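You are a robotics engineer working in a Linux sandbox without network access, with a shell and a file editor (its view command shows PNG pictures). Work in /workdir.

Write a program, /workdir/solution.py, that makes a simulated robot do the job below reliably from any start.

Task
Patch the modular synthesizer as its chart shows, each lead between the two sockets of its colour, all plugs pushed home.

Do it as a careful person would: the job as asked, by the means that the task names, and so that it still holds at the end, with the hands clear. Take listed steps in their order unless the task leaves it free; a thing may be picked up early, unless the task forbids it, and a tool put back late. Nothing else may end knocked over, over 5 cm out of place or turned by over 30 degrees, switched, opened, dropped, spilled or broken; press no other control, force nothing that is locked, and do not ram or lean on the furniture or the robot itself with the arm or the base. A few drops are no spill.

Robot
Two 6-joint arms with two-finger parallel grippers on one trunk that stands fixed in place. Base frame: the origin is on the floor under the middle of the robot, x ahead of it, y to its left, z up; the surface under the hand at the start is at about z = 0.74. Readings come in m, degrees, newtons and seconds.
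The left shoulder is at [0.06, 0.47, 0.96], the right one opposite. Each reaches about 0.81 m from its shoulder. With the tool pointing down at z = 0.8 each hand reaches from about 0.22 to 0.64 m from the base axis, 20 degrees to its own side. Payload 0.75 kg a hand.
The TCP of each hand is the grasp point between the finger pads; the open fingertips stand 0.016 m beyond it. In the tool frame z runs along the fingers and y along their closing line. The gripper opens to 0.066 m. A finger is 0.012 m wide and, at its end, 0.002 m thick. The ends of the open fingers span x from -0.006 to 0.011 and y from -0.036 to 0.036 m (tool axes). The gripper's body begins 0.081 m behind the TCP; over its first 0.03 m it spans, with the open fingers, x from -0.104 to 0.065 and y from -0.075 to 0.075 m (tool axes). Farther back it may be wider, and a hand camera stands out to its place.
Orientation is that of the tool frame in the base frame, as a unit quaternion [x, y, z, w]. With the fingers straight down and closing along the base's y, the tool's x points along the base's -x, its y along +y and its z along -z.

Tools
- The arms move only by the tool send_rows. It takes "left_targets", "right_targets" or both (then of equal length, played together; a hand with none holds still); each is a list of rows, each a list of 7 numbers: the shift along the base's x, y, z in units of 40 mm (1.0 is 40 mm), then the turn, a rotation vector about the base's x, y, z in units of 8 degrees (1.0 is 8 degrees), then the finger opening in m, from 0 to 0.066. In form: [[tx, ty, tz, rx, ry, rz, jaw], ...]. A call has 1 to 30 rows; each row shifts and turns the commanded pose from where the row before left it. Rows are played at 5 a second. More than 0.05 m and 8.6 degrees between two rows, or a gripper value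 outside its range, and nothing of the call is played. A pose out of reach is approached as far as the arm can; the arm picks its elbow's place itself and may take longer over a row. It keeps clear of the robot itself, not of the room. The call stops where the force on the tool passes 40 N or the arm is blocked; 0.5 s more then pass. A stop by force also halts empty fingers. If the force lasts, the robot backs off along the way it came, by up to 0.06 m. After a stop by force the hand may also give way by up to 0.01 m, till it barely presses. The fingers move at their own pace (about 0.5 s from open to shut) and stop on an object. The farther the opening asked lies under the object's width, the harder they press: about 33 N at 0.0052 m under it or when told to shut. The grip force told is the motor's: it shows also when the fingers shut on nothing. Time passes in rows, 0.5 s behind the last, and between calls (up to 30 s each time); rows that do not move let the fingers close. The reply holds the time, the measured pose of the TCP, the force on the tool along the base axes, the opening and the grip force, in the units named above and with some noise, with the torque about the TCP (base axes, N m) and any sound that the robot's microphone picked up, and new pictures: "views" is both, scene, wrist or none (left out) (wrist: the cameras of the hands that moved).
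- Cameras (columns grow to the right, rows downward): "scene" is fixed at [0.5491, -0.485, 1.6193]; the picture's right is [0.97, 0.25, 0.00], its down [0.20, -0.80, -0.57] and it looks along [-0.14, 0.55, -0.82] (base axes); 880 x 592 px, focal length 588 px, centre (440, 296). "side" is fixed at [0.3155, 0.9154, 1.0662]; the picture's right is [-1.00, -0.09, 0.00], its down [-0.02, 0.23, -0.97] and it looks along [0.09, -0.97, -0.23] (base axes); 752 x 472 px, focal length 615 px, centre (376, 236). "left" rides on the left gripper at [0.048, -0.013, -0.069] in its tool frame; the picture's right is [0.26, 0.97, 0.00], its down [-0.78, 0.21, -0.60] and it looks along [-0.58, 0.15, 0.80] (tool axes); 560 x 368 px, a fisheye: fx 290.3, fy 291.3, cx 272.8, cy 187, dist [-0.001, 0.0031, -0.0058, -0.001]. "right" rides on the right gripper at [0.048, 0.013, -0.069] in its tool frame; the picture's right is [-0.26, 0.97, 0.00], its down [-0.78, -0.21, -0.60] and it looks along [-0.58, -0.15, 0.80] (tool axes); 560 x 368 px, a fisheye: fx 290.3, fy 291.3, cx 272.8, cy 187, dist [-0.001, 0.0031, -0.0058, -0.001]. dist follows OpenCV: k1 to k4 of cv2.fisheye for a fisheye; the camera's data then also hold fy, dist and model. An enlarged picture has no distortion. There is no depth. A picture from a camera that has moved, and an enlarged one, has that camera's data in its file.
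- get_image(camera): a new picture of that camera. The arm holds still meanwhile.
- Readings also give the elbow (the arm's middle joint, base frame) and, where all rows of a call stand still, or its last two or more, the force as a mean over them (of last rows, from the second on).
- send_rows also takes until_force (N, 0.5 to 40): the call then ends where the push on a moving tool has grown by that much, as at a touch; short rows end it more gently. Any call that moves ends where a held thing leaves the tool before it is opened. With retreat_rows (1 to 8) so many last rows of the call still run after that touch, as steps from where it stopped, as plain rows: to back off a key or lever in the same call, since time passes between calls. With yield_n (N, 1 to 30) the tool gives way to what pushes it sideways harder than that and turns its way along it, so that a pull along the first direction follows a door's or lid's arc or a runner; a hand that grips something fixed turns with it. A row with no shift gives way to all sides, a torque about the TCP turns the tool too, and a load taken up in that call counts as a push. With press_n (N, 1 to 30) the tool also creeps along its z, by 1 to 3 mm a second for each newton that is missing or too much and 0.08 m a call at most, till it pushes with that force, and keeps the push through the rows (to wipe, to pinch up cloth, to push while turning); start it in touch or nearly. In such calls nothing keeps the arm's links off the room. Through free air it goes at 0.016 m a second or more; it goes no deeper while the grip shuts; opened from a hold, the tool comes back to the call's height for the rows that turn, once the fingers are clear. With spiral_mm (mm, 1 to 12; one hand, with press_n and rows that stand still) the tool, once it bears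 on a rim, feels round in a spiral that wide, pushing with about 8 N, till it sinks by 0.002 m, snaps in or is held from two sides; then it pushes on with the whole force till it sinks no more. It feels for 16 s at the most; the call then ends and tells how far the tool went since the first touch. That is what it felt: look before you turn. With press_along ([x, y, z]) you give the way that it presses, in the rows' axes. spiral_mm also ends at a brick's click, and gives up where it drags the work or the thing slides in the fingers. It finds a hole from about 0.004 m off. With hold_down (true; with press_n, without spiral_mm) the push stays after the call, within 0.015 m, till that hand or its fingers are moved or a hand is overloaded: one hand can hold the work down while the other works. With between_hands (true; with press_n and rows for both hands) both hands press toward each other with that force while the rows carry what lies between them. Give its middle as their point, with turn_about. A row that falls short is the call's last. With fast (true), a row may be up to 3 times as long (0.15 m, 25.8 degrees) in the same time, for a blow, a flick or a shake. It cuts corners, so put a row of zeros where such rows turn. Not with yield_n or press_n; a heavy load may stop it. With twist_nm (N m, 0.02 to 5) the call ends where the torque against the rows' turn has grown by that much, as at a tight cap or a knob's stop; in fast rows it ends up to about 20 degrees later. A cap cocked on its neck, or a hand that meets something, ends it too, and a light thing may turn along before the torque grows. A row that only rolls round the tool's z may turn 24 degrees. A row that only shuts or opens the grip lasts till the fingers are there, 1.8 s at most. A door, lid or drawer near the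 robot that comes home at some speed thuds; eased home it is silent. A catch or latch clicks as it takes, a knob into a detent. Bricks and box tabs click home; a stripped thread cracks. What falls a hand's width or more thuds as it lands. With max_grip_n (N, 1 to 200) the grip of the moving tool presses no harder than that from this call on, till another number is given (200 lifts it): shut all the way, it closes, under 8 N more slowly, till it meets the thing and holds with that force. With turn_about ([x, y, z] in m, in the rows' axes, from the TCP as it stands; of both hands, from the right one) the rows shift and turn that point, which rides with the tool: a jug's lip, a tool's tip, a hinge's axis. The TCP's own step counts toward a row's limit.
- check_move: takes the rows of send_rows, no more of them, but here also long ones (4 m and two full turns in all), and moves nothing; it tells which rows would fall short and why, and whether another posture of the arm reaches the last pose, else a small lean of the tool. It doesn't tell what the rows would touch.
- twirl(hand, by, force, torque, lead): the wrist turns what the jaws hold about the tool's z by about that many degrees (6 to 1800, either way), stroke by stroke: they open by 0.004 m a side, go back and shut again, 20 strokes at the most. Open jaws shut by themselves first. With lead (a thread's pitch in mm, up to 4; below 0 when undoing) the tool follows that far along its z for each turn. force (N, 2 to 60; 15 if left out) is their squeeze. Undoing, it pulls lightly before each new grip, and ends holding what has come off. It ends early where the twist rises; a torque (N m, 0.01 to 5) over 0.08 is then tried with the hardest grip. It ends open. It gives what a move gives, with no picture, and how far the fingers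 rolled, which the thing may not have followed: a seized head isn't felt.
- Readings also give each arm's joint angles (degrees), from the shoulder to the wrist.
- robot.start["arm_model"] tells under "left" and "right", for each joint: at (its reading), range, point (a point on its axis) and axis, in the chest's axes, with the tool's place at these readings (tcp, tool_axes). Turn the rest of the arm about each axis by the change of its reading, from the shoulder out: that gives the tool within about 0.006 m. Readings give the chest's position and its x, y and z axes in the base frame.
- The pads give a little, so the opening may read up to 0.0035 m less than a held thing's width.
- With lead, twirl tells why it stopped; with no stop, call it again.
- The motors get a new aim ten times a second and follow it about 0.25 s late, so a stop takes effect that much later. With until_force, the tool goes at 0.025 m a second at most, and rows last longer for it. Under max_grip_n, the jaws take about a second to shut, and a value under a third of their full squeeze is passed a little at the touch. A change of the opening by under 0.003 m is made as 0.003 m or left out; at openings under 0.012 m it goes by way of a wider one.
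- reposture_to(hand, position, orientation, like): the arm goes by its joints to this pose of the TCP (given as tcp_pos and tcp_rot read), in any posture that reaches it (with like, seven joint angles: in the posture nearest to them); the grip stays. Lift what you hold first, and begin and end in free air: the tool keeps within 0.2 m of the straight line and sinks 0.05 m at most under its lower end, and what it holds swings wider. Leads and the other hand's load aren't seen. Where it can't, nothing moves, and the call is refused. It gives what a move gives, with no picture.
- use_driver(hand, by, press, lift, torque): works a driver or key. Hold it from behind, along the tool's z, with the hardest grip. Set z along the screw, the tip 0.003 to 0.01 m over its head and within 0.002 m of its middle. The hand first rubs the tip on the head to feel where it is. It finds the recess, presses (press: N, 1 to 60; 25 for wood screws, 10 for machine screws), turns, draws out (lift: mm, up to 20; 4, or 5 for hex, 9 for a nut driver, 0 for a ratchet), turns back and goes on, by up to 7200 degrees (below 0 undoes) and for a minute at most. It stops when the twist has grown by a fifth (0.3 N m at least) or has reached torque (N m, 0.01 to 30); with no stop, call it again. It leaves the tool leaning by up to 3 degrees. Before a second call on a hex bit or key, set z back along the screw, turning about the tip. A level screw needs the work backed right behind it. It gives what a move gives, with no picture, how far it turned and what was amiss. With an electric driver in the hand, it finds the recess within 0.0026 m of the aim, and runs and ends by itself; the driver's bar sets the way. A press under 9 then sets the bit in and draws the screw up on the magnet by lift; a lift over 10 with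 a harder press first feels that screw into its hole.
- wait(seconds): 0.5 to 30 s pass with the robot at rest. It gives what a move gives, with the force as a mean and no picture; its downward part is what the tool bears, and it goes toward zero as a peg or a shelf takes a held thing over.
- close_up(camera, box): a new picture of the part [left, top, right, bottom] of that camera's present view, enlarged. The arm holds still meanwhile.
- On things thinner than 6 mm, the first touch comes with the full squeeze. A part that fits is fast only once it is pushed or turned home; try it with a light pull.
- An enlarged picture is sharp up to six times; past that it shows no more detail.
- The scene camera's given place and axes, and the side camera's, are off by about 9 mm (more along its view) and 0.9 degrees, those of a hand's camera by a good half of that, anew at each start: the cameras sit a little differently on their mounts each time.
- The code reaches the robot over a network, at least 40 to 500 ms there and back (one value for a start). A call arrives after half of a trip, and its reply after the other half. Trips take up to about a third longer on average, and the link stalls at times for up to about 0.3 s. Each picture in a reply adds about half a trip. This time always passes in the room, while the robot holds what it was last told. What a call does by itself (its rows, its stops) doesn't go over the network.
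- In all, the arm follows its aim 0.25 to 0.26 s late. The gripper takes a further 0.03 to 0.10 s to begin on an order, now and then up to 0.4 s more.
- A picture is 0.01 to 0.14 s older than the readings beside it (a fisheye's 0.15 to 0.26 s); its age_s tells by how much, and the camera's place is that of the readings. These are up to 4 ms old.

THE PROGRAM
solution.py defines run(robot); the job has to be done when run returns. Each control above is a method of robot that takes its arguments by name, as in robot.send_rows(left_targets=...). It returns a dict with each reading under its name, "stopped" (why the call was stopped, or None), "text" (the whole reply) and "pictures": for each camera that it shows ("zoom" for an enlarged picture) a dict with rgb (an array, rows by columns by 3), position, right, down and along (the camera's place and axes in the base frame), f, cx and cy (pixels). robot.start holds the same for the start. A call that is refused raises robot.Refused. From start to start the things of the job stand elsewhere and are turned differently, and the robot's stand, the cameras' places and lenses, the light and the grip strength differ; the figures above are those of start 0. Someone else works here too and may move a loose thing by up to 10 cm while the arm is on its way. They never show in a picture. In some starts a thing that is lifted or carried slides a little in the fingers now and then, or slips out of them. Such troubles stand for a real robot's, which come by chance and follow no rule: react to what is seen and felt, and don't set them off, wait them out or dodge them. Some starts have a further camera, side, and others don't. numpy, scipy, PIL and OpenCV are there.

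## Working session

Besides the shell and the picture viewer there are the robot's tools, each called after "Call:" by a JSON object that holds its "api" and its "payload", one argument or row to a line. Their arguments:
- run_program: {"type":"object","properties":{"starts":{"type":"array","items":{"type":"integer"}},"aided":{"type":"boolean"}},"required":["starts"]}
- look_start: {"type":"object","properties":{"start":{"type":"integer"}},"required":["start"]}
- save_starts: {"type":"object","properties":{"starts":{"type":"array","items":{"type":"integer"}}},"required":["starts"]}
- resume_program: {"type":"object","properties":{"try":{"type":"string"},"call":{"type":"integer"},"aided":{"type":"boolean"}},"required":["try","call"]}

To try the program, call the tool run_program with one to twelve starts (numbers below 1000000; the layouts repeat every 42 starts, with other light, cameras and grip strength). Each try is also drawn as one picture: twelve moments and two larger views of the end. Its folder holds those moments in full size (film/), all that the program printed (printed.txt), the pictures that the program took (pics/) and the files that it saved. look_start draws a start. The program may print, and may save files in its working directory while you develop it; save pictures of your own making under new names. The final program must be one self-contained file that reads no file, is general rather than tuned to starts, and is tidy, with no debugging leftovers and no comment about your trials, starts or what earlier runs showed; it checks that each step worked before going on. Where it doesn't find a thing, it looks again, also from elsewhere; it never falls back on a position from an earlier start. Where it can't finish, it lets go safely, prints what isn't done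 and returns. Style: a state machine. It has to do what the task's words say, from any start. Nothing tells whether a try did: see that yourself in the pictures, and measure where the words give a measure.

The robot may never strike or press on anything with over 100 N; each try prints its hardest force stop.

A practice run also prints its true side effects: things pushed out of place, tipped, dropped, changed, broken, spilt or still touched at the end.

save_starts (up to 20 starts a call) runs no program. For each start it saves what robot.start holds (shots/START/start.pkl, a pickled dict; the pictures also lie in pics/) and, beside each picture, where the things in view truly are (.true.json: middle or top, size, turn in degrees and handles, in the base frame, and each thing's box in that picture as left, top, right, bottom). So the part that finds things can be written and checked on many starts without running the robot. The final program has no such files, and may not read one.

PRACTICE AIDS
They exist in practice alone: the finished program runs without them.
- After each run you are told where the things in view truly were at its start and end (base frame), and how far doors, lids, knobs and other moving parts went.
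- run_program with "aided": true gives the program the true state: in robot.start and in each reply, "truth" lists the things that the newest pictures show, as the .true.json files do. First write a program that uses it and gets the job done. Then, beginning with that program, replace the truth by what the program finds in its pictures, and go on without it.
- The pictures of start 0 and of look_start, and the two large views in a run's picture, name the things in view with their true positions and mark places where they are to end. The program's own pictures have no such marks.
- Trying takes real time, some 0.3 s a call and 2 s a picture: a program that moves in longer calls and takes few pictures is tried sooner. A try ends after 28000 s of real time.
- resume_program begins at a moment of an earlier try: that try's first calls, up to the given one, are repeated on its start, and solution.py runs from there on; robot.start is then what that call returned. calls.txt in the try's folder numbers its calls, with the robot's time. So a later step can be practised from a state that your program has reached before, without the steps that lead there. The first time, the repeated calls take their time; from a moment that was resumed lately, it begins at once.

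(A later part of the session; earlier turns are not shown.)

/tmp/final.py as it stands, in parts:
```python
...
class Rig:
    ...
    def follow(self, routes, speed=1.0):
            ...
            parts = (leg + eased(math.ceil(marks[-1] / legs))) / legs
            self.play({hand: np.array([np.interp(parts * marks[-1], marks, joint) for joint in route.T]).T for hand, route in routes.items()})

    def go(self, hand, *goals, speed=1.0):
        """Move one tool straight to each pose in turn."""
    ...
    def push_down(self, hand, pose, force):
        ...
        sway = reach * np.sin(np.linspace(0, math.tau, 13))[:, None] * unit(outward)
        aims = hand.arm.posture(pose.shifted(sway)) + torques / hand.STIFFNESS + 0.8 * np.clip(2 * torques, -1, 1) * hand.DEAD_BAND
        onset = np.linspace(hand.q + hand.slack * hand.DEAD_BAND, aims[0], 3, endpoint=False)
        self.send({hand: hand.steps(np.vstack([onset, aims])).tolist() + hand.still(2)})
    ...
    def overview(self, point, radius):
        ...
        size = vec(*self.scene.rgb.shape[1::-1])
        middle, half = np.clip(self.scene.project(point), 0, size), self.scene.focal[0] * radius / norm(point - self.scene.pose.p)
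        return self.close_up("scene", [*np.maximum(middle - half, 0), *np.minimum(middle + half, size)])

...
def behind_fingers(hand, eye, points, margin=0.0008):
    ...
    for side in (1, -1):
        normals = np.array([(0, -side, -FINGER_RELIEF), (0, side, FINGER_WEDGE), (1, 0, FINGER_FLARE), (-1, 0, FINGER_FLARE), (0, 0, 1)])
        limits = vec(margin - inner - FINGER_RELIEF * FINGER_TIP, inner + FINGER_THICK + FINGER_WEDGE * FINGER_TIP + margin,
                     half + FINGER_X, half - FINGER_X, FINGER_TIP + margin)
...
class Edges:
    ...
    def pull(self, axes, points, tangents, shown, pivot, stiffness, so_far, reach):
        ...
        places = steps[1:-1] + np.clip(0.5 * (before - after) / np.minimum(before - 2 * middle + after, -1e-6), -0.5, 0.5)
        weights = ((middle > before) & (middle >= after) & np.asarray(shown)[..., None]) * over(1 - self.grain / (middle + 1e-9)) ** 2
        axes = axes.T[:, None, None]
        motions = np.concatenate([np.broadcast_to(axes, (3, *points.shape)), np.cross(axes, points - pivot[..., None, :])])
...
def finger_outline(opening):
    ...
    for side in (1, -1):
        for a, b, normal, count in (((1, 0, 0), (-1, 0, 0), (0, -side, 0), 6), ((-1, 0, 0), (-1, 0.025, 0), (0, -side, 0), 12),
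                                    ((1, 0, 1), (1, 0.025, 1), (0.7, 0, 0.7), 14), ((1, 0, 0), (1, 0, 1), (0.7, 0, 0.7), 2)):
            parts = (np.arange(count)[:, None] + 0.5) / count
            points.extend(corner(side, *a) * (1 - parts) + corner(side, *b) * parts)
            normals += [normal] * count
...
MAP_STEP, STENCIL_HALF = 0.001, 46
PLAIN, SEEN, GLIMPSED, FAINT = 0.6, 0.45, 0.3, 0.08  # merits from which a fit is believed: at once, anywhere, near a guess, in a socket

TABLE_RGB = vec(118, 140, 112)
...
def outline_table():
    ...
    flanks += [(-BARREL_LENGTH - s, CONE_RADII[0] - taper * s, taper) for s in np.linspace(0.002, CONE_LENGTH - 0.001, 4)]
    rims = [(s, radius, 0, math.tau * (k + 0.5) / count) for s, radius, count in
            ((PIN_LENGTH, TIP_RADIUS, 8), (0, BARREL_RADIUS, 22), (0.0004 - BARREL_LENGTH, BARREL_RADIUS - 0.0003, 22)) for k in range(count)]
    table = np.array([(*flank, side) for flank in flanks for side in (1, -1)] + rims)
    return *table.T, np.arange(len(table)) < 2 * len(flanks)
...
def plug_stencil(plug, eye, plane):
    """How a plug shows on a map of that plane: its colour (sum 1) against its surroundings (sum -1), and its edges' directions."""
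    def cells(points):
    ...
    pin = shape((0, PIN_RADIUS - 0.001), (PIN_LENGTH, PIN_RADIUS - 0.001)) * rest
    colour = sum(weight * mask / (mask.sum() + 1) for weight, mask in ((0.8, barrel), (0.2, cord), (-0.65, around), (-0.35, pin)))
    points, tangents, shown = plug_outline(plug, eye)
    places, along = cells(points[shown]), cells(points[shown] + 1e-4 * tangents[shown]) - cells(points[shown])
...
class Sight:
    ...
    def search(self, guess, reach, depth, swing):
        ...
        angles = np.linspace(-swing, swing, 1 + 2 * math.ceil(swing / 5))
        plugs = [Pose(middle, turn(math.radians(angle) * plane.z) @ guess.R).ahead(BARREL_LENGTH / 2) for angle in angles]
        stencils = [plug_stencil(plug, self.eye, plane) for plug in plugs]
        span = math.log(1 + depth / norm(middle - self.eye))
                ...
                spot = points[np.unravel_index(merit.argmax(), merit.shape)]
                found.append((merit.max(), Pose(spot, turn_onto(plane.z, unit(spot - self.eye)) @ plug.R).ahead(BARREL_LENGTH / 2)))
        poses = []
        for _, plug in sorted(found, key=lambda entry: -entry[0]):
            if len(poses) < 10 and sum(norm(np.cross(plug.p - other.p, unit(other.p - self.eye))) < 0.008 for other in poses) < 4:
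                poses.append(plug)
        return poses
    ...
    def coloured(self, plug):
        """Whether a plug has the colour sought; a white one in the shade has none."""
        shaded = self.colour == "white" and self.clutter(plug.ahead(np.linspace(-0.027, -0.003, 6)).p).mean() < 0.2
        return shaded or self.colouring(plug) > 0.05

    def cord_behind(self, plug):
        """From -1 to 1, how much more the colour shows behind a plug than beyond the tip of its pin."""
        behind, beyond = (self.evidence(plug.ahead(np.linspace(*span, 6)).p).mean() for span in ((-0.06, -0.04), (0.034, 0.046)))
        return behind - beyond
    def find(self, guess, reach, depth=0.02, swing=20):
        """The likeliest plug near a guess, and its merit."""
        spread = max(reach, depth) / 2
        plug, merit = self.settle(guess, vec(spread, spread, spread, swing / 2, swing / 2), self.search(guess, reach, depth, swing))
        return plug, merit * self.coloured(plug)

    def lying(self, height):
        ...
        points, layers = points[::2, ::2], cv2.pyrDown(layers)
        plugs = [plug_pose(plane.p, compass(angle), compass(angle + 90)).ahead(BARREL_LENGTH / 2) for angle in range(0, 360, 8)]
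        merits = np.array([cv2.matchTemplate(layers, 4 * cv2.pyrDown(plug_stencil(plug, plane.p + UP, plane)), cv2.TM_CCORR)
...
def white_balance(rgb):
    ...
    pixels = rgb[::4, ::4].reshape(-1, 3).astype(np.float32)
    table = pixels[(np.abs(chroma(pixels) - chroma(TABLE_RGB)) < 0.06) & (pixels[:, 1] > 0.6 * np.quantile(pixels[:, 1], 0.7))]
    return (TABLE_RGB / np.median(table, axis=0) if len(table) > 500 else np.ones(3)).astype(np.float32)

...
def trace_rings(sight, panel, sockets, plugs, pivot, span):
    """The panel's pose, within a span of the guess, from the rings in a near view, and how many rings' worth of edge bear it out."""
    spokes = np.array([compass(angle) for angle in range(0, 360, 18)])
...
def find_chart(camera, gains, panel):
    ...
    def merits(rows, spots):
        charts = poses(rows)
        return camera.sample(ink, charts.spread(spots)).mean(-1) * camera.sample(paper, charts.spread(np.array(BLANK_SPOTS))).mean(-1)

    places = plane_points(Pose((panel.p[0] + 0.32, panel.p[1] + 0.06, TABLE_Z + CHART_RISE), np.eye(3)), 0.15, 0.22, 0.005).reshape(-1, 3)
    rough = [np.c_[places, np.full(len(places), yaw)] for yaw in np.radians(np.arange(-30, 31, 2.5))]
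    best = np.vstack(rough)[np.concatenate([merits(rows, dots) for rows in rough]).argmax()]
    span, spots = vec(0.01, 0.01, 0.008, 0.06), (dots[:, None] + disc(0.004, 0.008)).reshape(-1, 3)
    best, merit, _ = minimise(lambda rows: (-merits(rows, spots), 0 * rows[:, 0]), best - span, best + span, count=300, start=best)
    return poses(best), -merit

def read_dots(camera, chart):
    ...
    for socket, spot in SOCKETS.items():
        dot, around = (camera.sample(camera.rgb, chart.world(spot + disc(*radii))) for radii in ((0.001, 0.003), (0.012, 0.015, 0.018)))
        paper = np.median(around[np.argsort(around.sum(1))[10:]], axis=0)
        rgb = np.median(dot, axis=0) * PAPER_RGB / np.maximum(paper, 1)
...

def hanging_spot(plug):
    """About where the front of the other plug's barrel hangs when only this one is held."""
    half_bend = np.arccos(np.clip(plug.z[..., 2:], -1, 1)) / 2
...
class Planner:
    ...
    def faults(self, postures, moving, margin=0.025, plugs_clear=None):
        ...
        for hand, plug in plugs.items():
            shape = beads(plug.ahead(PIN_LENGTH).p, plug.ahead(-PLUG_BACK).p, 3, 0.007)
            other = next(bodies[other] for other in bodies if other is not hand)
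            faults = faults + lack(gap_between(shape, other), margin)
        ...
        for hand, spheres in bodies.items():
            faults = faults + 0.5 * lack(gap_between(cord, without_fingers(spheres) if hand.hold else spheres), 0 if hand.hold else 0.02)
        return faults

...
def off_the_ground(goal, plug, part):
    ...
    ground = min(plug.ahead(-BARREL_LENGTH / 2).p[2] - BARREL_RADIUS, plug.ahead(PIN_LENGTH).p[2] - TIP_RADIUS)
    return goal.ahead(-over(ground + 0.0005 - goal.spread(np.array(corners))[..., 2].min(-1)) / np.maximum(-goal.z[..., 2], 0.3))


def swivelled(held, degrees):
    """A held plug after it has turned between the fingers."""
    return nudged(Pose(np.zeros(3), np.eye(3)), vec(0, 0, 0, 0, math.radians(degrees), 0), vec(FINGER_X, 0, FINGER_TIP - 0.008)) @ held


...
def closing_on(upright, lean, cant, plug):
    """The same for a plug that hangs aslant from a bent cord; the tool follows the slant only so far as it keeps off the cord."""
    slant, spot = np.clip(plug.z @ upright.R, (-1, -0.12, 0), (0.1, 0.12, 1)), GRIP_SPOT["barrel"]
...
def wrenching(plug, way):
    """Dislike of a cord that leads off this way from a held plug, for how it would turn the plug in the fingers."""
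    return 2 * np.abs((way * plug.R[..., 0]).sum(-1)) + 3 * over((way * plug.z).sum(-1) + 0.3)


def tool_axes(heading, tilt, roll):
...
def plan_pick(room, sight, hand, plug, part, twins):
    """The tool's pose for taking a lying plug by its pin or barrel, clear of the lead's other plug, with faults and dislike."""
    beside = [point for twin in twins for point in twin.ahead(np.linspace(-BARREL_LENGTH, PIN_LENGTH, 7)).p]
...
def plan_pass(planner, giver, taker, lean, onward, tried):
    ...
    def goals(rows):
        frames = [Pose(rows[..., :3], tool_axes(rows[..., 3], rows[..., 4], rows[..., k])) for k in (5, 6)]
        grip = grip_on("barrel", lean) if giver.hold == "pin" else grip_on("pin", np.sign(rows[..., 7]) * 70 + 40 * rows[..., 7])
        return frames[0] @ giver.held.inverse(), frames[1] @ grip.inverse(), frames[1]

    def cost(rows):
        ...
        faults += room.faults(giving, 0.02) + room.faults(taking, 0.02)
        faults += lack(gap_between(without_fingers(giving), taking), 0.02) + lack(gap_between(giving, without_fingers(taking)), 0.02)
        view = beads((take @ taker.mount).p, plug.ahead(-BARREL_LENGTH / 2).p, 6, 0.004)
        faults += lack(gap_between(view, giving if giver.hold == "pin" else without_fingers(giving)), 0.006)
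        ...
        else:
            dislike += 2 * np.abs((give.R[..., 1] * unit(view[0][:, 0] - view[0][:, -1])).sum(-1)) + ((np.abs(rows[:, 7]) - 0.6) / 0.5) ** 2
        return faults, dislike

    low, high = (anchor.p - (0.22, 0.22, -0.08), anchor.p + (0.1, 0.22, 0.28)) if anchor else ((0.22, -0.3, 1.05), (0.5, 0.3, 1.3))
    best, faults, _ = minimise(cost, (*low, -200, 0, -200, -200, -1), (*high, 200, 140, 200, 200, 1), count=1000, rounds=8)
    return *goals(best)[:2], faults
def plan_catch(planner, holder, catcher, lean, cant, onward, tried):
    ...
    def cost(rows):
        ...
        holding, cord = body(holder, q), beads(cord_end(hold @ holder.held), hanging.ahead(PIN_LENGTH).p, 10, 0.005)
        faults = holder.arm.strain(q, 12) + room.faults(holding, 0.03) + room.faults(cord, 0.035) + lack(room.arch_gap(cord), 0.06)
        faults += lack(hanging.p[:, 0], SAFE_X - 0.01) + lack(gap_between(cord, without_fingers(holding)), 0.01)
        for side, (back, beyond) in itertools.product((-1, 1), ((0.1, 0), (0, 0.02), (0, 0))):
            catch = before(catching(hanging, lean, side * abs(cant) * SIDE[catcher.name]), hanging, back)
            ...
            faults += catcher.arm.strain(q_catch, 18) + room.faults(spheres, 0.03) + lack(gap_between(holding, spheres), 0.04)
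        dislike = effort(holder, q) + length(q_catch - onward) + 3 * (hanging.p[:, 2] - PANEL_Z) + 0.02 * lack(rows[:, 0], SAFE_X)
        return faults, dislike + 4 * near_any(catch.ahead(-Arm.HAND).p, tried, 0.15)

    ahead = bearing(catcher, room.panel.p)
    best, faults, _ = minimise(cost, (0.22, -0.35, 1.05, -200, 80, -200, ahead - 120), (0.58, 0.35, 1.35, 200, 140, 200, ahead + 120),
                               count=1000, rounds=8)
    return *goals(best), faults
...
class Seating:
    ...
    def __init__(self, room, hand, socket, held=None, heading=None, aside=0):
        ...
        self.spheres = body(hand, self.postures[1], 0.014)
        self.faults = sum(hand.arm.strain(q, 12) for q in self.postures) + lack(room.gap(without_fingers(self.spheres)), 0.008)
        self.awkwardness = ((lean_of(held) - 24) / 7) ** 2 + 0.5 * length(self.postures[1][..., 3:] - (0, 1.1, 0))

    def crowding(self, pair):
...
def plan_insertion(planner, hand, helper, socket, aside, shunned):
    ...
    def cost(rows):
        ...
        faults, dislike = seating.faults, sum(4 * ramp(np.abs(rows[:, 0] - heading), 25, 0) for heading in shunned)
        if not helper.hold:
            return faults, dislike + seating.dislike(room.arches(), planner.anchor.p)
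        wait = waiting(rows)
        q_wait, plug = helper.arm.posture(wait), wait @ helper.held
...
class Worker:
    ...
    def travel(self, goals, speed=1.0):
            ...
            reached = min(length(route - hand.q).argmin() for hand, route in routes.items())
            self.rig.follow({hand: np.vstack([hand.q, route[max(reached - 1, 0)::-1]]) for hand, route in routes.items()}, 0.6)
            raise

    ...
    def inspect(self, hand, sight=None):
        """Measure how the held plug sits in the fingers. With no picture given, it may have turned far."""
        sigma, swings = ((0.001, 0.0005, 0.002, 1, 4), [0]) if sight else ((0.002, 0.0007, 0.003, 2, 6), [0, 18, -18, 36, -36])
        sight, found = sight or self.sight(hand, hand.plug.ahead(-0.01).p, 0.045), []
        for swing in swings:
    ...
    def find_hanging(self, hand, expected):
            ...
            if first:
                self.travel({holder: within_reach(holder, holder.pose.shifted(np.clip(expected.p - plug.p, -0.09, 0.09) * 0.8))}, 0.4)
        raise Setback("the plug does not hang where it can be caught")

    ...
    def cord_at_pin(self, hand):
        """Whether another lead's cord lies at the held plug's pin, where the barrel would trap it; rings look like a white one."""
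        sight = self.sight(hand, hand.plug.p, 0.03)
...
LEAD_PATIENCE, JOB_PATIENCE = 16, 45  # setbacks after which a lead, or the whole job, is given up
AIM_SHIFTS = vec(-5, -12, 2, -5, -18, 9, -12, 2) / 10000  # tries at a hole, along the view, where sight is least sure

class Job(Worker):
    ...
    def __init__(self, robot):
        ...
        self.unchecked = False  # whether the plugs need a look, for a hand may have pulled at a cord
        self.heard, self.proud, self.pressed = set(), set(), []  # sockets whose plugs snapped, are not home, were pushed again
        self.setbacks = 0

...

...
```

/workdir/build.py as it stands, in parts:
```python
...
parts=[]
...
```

```bash
cd /workdir && cat > e12.py <<'EOF'
from ed import *
f='src/c_motion.py'
sub(f,'''            self.play({hand: np.array([np.interp(parts * marks[-1], marks, joint) for joint in route.T]).T for hand, route in routes.items()})
''','''            self.play({hand: np.array([np.interp(parts * marks[-1], marks, joint) for joint in route.T]).T
                       for hand, route in routes.items()})
''')
sub(f,'''        aims = hand.arm.posture(pose.shifted(sway)) + torques / hand.STIFFNESS + 0.8 * np.clip(2 * torques, -1, 1) * hand.DEAD_BAND
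''','''        bends = torques / hand.STIFFNESS + 0.8 * np.clip(2 * torques, -1, 1) * hand.DEAD_BAND
        aims = hand.arm.posture(pose.shifted(sway)) + bends
''')
sub(f,'''        middle, half = np.clip(self.scene.project(point), 0, size), self.scene.focal[0] * radius / norm(point - self.scene.pose.p)
''','''        middle = np.clip(self.scene.project(point), 0, size)
        half = self.scene.focal[0] * radius / norm(point - self.scene.pose.p)
''')
f='src/e_sight.py'
sub(f,'''(0, side, FINGER_WEDGE), (1, 0, FINGER_FLARE), (-1''','''(0, side, FINGER_WEDGE),
                            (1, 0, FINGER_FLARE), (-1''')
sub(f,'''        weights = ((middle > before) & (middle >= after) & np.asarray(shown)[..., None]) * over(1 - self.grain / (middle + 1e-9)) ** 2
''','''        crests = (middle > before) & (middle >= after) & np.asarray(shown)[..., None]
        weights = crests * over(1 - self.grain / (middle + 1e-9)) ** 2
''')
sub(f,'''(0, -side, 0), 6), ((-1, 0, 0), (-1, 0.025, 0), (0, -side, 0), 12),
                                    ((1, 0, 1), (1, 0.025, 1), (0.7, 0, 0.7), 14), ((1''','''(0, -side, 0), 6),
                                    ((-1, 0, 0), (-1, 0.025, 0), (0, -side, 0), 12),
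                                    ((1, 0, 1), (1, 0.025, 1), (0.7, 0, 0.7), 14),
                                    ((1''')
f='src/f_plug.py'
sub(f,'''PLAIN, SEEN, GLIMPSED, FAINT = 0.6, 0.45, 0.3, 0.08  # merits from which a fit is believed: at once, anywhere, near a guess, in a socket
''','''# The merits from which a fit is believed: at once, anywhere, near a guess, in a socket.
PLAIN, SEEN, GLIMPSED, FAINT = 0.6, 0.45, 0.3, 0.08
''')
sub(f,'''    rims = [(s, radius, 0, math.tau * (k + 0.5) / count) for s, radius, count in
            ((PIN_LENGTH, TIP_RADIUS, 8), (0, BARREL_RADIUS, 22), (0.0004 - BARREL_LENGTH, BARREL_RADIUS - 0.0003, 22)) for k in range(count)]
''','''    circles = (PIN_LENGTH, TIP_RADIUS, 8), (0, BARREL_RADIUS, 22), (0.0004 - BARREL_LENGTH, BARREL_RADIUS - 0.0003, 22)
    rims = [(s, radius, 0, math.tau * (k + 0.5) / count) for s, radius, count in circles for k in range(count)]
''')
sub(f,'''its colour (sum 1) against its surroundings (sum -1), and its edges' directions."""''','''its colour against its surroundings, and its edges' directions."""''')
sub(f,'''    colour = sum(weight * mask / (mask.sum() + 1) for weight, mask in ((0.8, barrel), (0.2, cord), (-0.65, around), (-0.35, pin)))
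''','''    parts = (0.8, barrel), (0.2, cord), (-0.65, around), (-0.35, pin)
    colour = sum(weight * mask / (mask.sum() + 1) for weight, mask in parts)
''')
sub(f,'''                found.append((merit.max(), Pose(spot, turn_onto(plane.z, unit(spot - self.eye)) @ plug.R).ahead(BARREL_LENGTH / 2)))
''','''                axes = turn_onto(plane.z, unit(spot - self.eye)) @ plug.R
                found.append((merit.max(), Pose(spot, axes).ahead(BARREL_LENGTH / 2)))
''')
sub(f,'''            if len(poses) < 10 and sum(norm(np.cross(plug.p - other.p, unit(other.p - self.eye))) < 0.008 for other in poses) < 4:
''','''            in_line = (norm(np.cross(plug.p - other.p, unit(other.p - self.eye))) < 0.008 for other in poses)
            if len(poses) < 10 and sum(in_line) < 4:
''')
sub(f,'''.p).mean() for span in ((-0.06''','''.p).mean()
                          for span in ((-0.06''')
sub(f,'''        spread = max(reach, depth) / 2
        plug, merit = self.settle(guess, vec(spread, spread, spread, swing / 2, swing / 2), self.search(guess, reach, depth, swing))
''','''        sigma = vec(*[max(reach, depth)] * 3, swing, swing) / 2
        plug, merit = self.settle(guess, sigma, self.search(guess, reach, depth, swing))
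''')
sub(f,'''.ahead(BARREL_LENGTH / 2) for angle in range(0, 360, 8)]''','''.ahead(BARREL_LENGTH / 2)
                 for angle in range(0, 360, 8)]''')
sub(f,'''    table = pixels[(np.abs(chroma(pixels) - chroma(TABLE_RGB)) < 0.06) & (pixels[:, 1] > 0.6 * np.quantile(pixels[:, 1], 0.7))]
''','''    lit = pixels[:, 1] > 0.6 * np.quantile(pixels[:, 1], 0.7)
    table = pixels[lit & (np.abs(chroma(pixels) - chroma(TABLE_RGB)) < 0.06)]
''')
sub('src/g_panel.py','''from the rings in a near view, and how many rings' worth of edge bear it out."""''','''from a near view, and how many rings' worth of edge bear it out."""''')
f='src/g_sheet.py'
sub(f,'''        return camera.sample(ink, charts.spread(spots)).mean(-1) * camera.sample(paper, charts.spread(np.array(BLANK_SPOTS))).mean(-1)
''','''        blank = camera.sample(paper, charts.spread(np.array(BLANK_SPOTS))).mean(-1)
        return camera.sample(ink, charts.spread(spots)).mean(-1) * blank
''')
sub(f,'''    places = plane_points(Pose((panel.p[0] + 0.32, panel.p[1] + 0.06, TABLE_Z + CHART_RISE), np.eye(3)), 0.15, 0.22, 0.005).reshape(-1, 3)
''','''    behind = Pose((panel.p[0] + 0.32, panel.p[1] + 0.06, TABLE_Z + CHART_RISE), np.eye(3))
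    places = plane_points(behind, 0.15, 0.22, 0.005).reshape(-1, 3)
''')
sub(f,'''best - span, best + span, count=300, start=best)''','''best - span, best + span,
                              count=300, start=best)''')
sub(f,'''disc(*radii))) for radii in''','''disc(*radii)))
                       for radii in''')
sub('src/h_room.py','''            faults = faults + 0.5 * lack(gap_between(cord, without_fingers(spheres) if hand.hold else spheres), 0 if hand.hold else 0.02)
''','''            gap = gap_between(cord, without_fingers(spheres)) if hand.hold else gap_between(cord, spheres) - 0.02
            faults = faults + 0.5 * lack(gap, 0)
''')
f='src/i_plans.py'
sub(f,'''    return goal.ahead(-over(ground + 0.0005 - goal.spread(np.array(corners))[..., 2].min(-1)) / np.maximum(-goal.z[..., 2], 0.3))
''','''    sunk = over(ground + 0.0005 - goal.spread(np.array(corners))[..., 2].min(-1))
    return goal.ahead(-sunk / np.maximum(-goal.z[..., 2], 0.3))
''')
sub(f,'''    return nudged(Pose(np.zeros(3), np.eye(3)), vec(0, 0, 0, 0, math.radians(degrees), 0), vec(FINGER_X, 0, FINGER_TIP - 0.008)) @ held
''','''    pads = vec(FINGER_X, 0, FINGER_TIP - 0.008)
    return nudged(Pose(np.zeros(3), np.eye(3)), vec(0, 0, 0, 0, math.radians(degrees), 0), pads) @ held
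''')
sub(f,'''a plug that hangs aslant from a bent cord; the tool follows the slant only so far as it keeps off the cord."""''','''a plug that hangs aslant; the tool follows the slant only so far as it keeps off the cord."""''')
sub(f,'''by its pin or barrel, clear of the lead's other plug, with faults and dislike."""''','''by its pin or barrel, clear of its twin, with the faults and dislike."""''')
sub(f,'''        grip = grip_on("barrel", lean) if giver.hold == "pin" else grip_on("pin", np.sign(rows[..., 7]) * 70 + 40 * rows[..., 7])
''','''        pin_lean = np.sign(rows[..., 7]) * 70 + 40 * rows[..., 7]
        grip = grip_on("barrel", lean) if giver.hold == "pin" else grip_on("pin", pin_lean)
''')
sub(f,'''        faults += lack(gap_between(without_fingers(giving), taking), 0.02) + lack(gap_between(giving, without_fingers(taking)), 0.02)
''','''        faults += sum(lack(gap_between(without_fingers(a), b), 0.02) for a, b in ((giving, taking), (taking, giving)))
''')
sub(f,'''.sum(-1)) + ((np.abs(rows[:, 7]) - 0.6) / 0.5) ** 2
''','''.sum(-1))
            dislike += ((np.abs(rows[:, 7]) - 0.6) / 0.5) ** 2
''')
sub(f,'''    low, high = (anchor.p - (0.22, 0.22, -0.08), anchor.p + (0.1, 0.22, 0.28)) if anchor else ((0.22, -0.3, 1.05), (0.5, 0.3, 1.3))
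''','''    low, high = anchor.p + ((-0.22, -0.22, 0.08), (0.1, 0.22, 0.28)) if anchor else ((0.22, -0.3, 1.05), (0.5, 0.3, 1.3))
''')
sub(f,'''room.faults(cord, 0.035) + lack(room.arch_gap(cord), 0.06)
''','''room.faults(cord, 0.035)
        faults += lack(room.arch_gap(cord), 0.06)
''')
sub(f,'''        dislike = effort(holder, q) + length(q_catch - onward) + 3 * (hanging.p[:, 2] - PANEL_Z) + 0.02 * lack(rows[:, 0], SAFE_X)
        return faults, dislike + 4 *''','''        dislike = effort(holder, q) + length(q_catch - onward) + 3 * (hanging.p[:, 2] - PANEL_Z)
        return faults, dislike + 0.02 * lack(rows[:, 0], SAFE_X) + 4 *''')
sub(f,'''ahead - 120), (0.58, 0.35, 1.35, 200, 140, 200, ahead + 120),
                               count=1000''','''ahead - 120),
                               (0.58, 0.35, 1.35, 200, 140, 200, ahead + 120), count=1000''')
sub(f,'''for q in self.postures) + lack(room.gap(without_fingers(self.spheres)), 0.008)
''','''for q in self.postures)
        self.faults += lack(room.gap(without_fingers(self.spheres)), 0.008)
''')
f='src/j_work.py'
sub(f,'''            self.rig.follow({hand: np.vstack([hand.q, route[max(reached - 1, 0)::-1]]) for hand, route in routes.items()}, 0.6)
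''','''            ways_back = {hand: np.vstack([hand.q, route[max(reached - 1, 0)::-1]]) for hand, route in routes.items()}
            self.rig.follow(ways_back, 0.6)
''')
sub(f,'''        sigma, swings = ((0.001, 0.0005, 0.002, 1, 4), [0]) if sight else ((0.002, 0.0007, 0.003, 2, 6), [0, 18, -18, 36, -36])
''','''        sigma = (0.001, 0.0005, 0.002, 1, 4) if sight else (0.002, 0.0007, 0.003, 2, 6)
        swings = [0] if sight else [0, 18, -18, 36, -36]
''')
sub(f,'''                self.travel({holder: within_reach(holder, holder.pose.shifted(np.clip(expected.p - plug.p, -0.09, 0.09) * 0.8))}, 0.4)
''','''                shift = 0.8 * np.clip(expected.p - plug.p, -0.09, 0.09)
                self.travel({holder: within_reach(holder, holder.pose.shifted(shift))}, 0.4)
''')
sub(f,'''"""Whether another lead's cord lies at the held plug's pin, where the barrel would trap it; rings look like a white one."""''','''"""Whether another cord lies at the held plug's pin, where the barrel would trap it; rings look like a white one."""''')
f='src/k_job.py'
sub(f,'''        self.heard, self.proud, self.pressed = set(), set(), []  # sockets whose plugs snapped, are not home, were pushed again
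''','''        self.heard, self.proud = set(), set()  # sockets whose plugs have snapped, and those whose plugs are not home
        self.pressed = []  # sockets whose plugs were pushed again
''')
sub(f,'''            for turned, tilt, roll in ((0, 15, 0), (-45, 20, 20), (45, 20, -20), (0, 40, 0), (-25, 30, -15), (25, 30, 15), (0, 25, 0)):
''','''            for turned, tilt, roll in PANEL_VIEWS:
''')
sub(f,'''itertools.product(((0.38, 0.5, 40), (0.34, 0.2, 45), (0.42, 0.8, 50)), self.hands)''','''itertools.product(CHART_VIEWS, self.hands)''')
sub(f,'''AIM_SHIFTS = ''','''PANEL_VIEWS = (0, 15, 0), (-45, 20, 20), (45, 20, -20), (0, 40, 0), (-25, 30, -15), (25, 30, 15), (0, 25, 0)
CHART_VIEWS = (0.38, 0.5, 40), (0.34, 0.2, 45), (0.42, 0.8, 50)
AIM_SHIFTS = ''')
sub(f,'''                    other.last_seen = next((plug.p for plug, _ in self.loose_plugs(Sight(camera, hand, other.colour), other)), None)
''','''                    found = self.loose_plugs(Sight(camera, hand, other.colour), other)
                    other.last_seen = found[0][0].p if found else None
''')
sub(f,'''            found = [(plug, merit) for plug, merit in self.loose_plugs(sight, lead) if near_any(plug.p, lead.decoys, 0.03) < 1.5][:2]
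''','''            found = [entry for entry in self.loose_plugs(sight, lead) if near_any(entry[0].p, lead.decoys, 0.03) < 1.5][:2]
''')
sub(f,'''            goal, faults, dislike = plan_pick(self.room, sight, hand, plug, part, [twin for twin, _ in found if twin is not plug])
''','''            twins = [twin for twin, _ in found if twin is not plug]
            goal, faults, dislike = plan_pick(self.room, sight, hand, plug, part, twins)
''')
sub(f,'''            gaps = np.minimum(self.room.gap(body(hand, q)), self.room.gap(beads(plug.ahead(PIN_LENGTH).p, plug.ahead(-PLUG_BACK).p, 3, 0.007)))
''','''            gaps = np.minimum(self.room.gap(body(hand, q)), self.room.gap(plug_spheres(plug)))
''')
sub('src/h_room.py','''            shape = beads(plug.ahead(PIN_LENGTH).p, plug.ahead(-PLUG_BACK).p, 3, 0.007)
''','''            shape = plug_spheres(plug)
''')
sub('src/h_room.py','''def hanging_spot(plug):
''','''def plug_spheres(plug):
    return beads(plug.ahead(PIN_LENGTH).p, plug.ahead(-PLUG_BACK).p, 3, BARREL_RADIUS)


def hanging_spot(plug):
''')
sub(f,'''and down beside it past the other cords; the helper comes along with the other plug."""''','''and down beside it past the other cords; the helper brings the other plug along."""''')
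sub(f,'''                if norm(tip[:2]) > np.interp(-tip[2], (0.001, 0.002, 0.006, 0.012), (0.0017, 0.0035, 0.0035, 0.006)) or (stuck and tip[2] > -0.0065):
''','''                leeway = np.interp(-tip[2], (0.001, 0.002, 0.006, 0.012), (0.0017, 0.0035, 0.0035, 0.006))
                if norm(tip[:2]) > leeway or (stuck and tip[2] > -0.0065):
''')
sub(f,'''        moved = (spot - self.room.panel.world(SOCKETS[socket])) * (1, 1, 0)
        self.room.panel = self.room.panel.shifted(moved * ramp(norm(moved), 0.005, 0.009))  # the box itself may have been pushed
''','''        moved = (spot - self.room.panel.world(SOCKETS[socket])) * (1, 1, 0)  # the box itself may have been pushed
        self.room.panel = self.room.panel.shifted(moved * ramp(norm(moved), 0.005, 0.009))
''')
sub(f,'''        self.proud = {socket for socket in self.room.seated if min(''','''        self.proud = {socket for socket in self.room.seated
                      if min(''')
sub(f,'''        lead.inserter, lead.standing, lead.streak, self.rig.snapped = hand, self.room.panel.shifted(plug.p - guess.p), 0, False
''','''        lead.inserter, lead.standing, lead.streak = hand, self.room.panel.shifted(plug.p - guess.p), 0
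        self.rig.snapped = False
''')
# checks
sub(f,'''            hand.lens_shift, merit = camera_offset(views)
''','''            shift, merit = camera_offset(views)
            hand.lens_shift = shift if merit > 0.15 else hand.lens_shift
''')
sub(f,'''        goal = catching(plug, lean, abs(cant) * SIDE[catcher.name])
''','''        if faults > 40:
            raise Setback("there is no room to let the lead hang")
        goal = catching(plug, lean, abs(cant) * SIDE[catcher.name])
''')
sub(f,'''        if not helper.hold:
            self.park(helper)
        hover =''','''        if faults > 40:
            raise Setback("there is no room at the socket")
        if not helper.hold:
            self.park(helper)
        hover =''')
EOF
python3 e12.py && python3 build.py /tmp/final.py && awk 'length>126 && !/^ *note\(/ {print FILENAME":"FNR":"$0}' src/*.py; (timeout 500 python3 fake.py 0 1 v > g0.txt 2>&1 & timeout 500 python3 fake.py 1 2 v > g1.txt 2>&1; wait; cat g0.txt g1.txt)
```

```text
2247 lines, longest 126
0 [ 0.45 -0.08] 14 129s 
   white rbarrel>r 10@48/0 31@41/0 
   purple lpin>r 20@120/24 32@53/0 
   pink lpin>r:8 30@94/12 pass:4 travel:11 41@44/0 
   orange rbarrel>r 42@25/0 21@-50/24 
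   red lbarrel>l 00@-40/0 11@-35/12 
   yellow rpin>l 12@-53/0 01@-70/24 
   blue lbarrel>l 22@-11/12 02@-50/24
1 [0.43 0.03] 14 121s 
   white rpin>l 31@-53/0 10@-50/0 
   purple lpin>r 20@98/24 32@55/0 
   pink lpin>r 30@100/12 41@48/0 
   orange rpin>l 42@-5/0 21@-50/24 
   red lbarrel>l 00@-133/0 11@-33/12 
   yellow rpin>l 12@-23/0 01@-81/24 
   blue lbarrel>l 22@-6/12 02@-34/24
```

```bash
cd /workdir && sed 's#/workdir/src/#/workdir/src_c15/#' build.py > /tmp/build_old.py && python3 /tmp/build_old.py /tmp/old.py && cat > t92.py <<'EOF'
import pickle,sys,glob,io,builtins,ast,symtable
sys.path.insert(0,'/tmp'); import old,final,numpy as np
class Refused(Exception): pass
def load(M,f):
    class U(pickle.Unpickler):
        def find_class(s,m,n): return getattr(M,n) if m in('dev','devlog','dbg') and hasattr(M,n) else super().find_class(m,n)
    return U(open(f,'rb')).load()
def flat(r): return np.concatenate([np.r_[p.p,p.z,m] for p,m in (r if isinstance(r,list) else [r])]+[[0]])
worst=0;n=0;kinds=set()
for f in sorted(glob.glob('runs/046_start90/ov/*.pkl'))[:40]:
    out=[]
    for M in(old,final):
        r=load(M,f); M.CHANCE.bit_generator.state=np.random.default_rng(5).bit_generator.state
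        s=M.Sight(r['cam'],r['hand'],r['colour'],r['other'],r['floor'])
        out.append(np.concatenate([flat(getattr(s,c[0])(*c[1],**c[2])) for c in r['calls']]+[M.white_balance(r['cam'].rgb)])); kinds|={c[0] for c in r['calls']}
    worst=max(worst,np.abs(out[0]-out[1]).max()); n+=1
print(n,worst,kinds)
src=open('/tmp/final.py').read()
def walk(t):
    for s in t.get_symbols():
        if s.is_global() and s.is_referenced() and not hasattr(final,s.get_name()) and not hasattr(builtins,s.get_name()): print('undefined',s.get_name(),t.get_name())
    for c in t.get_children(): walk(c)
walk(symtable.symtable(src,'f','exec'))
st=pickle.load(open('shots/3/start.pkl','rb'))
for M in(old,final):
    M.CHANCE.bit_generator.state=np.random.default_rng(5).bit_generator.state
    cam=M.Camera(st['pictures']['scene']); p,c=M.find_rings(cam); ch,m=M.find_chart(cam,np.ones(3,np.float32),p); print(p.p,c,ch.p,m,M.read_dots(cam,ch), M.finger_outline(0.03)[0].sum())
EOF
python3 t92.py
```

```text
2191 lines, longest 149
40 0 {'lying', 'settle', 'find'}
undefined column top
undefined row top
undefined k top
undefined x top
undefined y top
[ 0.44115853 -0.02010646  0.80616984] 15 [0.74754655 0.0368024  0.82860005] 0.6143788695335388 {'red': [(0, 0), (1, 1)], 'yellow': [(0, 1), (1, 2)], 'blue': [(0, 2), (2, 2)], 'white': [(1, 0), (3, 1)], 'purple': [(2, 0), (3, 2)], 'orange': [(2, 1), (4, 2)], 'pink': [(3, 0), (4, 1)]} 0.6929000000000001
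[ 0.44115853 -0.02010646  0.80616984] 15 [0.74754655 0.0368024  0.82860005] 0.6143788695335388 {'red': [(0, 0), (1, 1)], 'yellow': [(0, 1), (1, 2)], 'blue': [(0, 2), (2, 2)], 'white': [(1, 0), (3, 1)], 'purple': [(2, 0), (3, 2)], 'orange': [(2, 1), (4, 2)], 'pink': [(3, 0), (4, 1)]} 0.6929000000000001
```

```bash
cd /workdir && rm -rf src_c16 && cp -r src src_c16 && python3 build.py && cp solution.py final_v1.py && head -30 solution.py
```

```text
2247 lines, longest 126
"""Patch the modular synthesizer as its chart shows.

The hands' cameras find the panel and read the chart. For each lead, one hand lifts it by the pin of a plug; the other
catches the hanging plug by its barrel, guides it into its socket by sight and pushes till it snaps home, then takes
the second plug from the first hand and does the same. The state machine is the class Job, at the end of the file.

Lengths are in metres, forces in newtons; angles are in degrees, but for joint angles and rotation vectors.
"""
import contextlib
import functools
import itertools
import math

import cv2
import numpy as np
from scipy.optimize import least_squares
from scipy.spatial.transform import Rotation

HANDS = ("left", "right")
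SIDE = {"left": 1, "right": -1}
UP = np.array([0.0, 0.0, 1.0])
CHANCE = np.random.default_rng(1)


def vec(*values):
    return np.array(values, float)


def norm(v):
    return float(np.linalg.norm(v))
```

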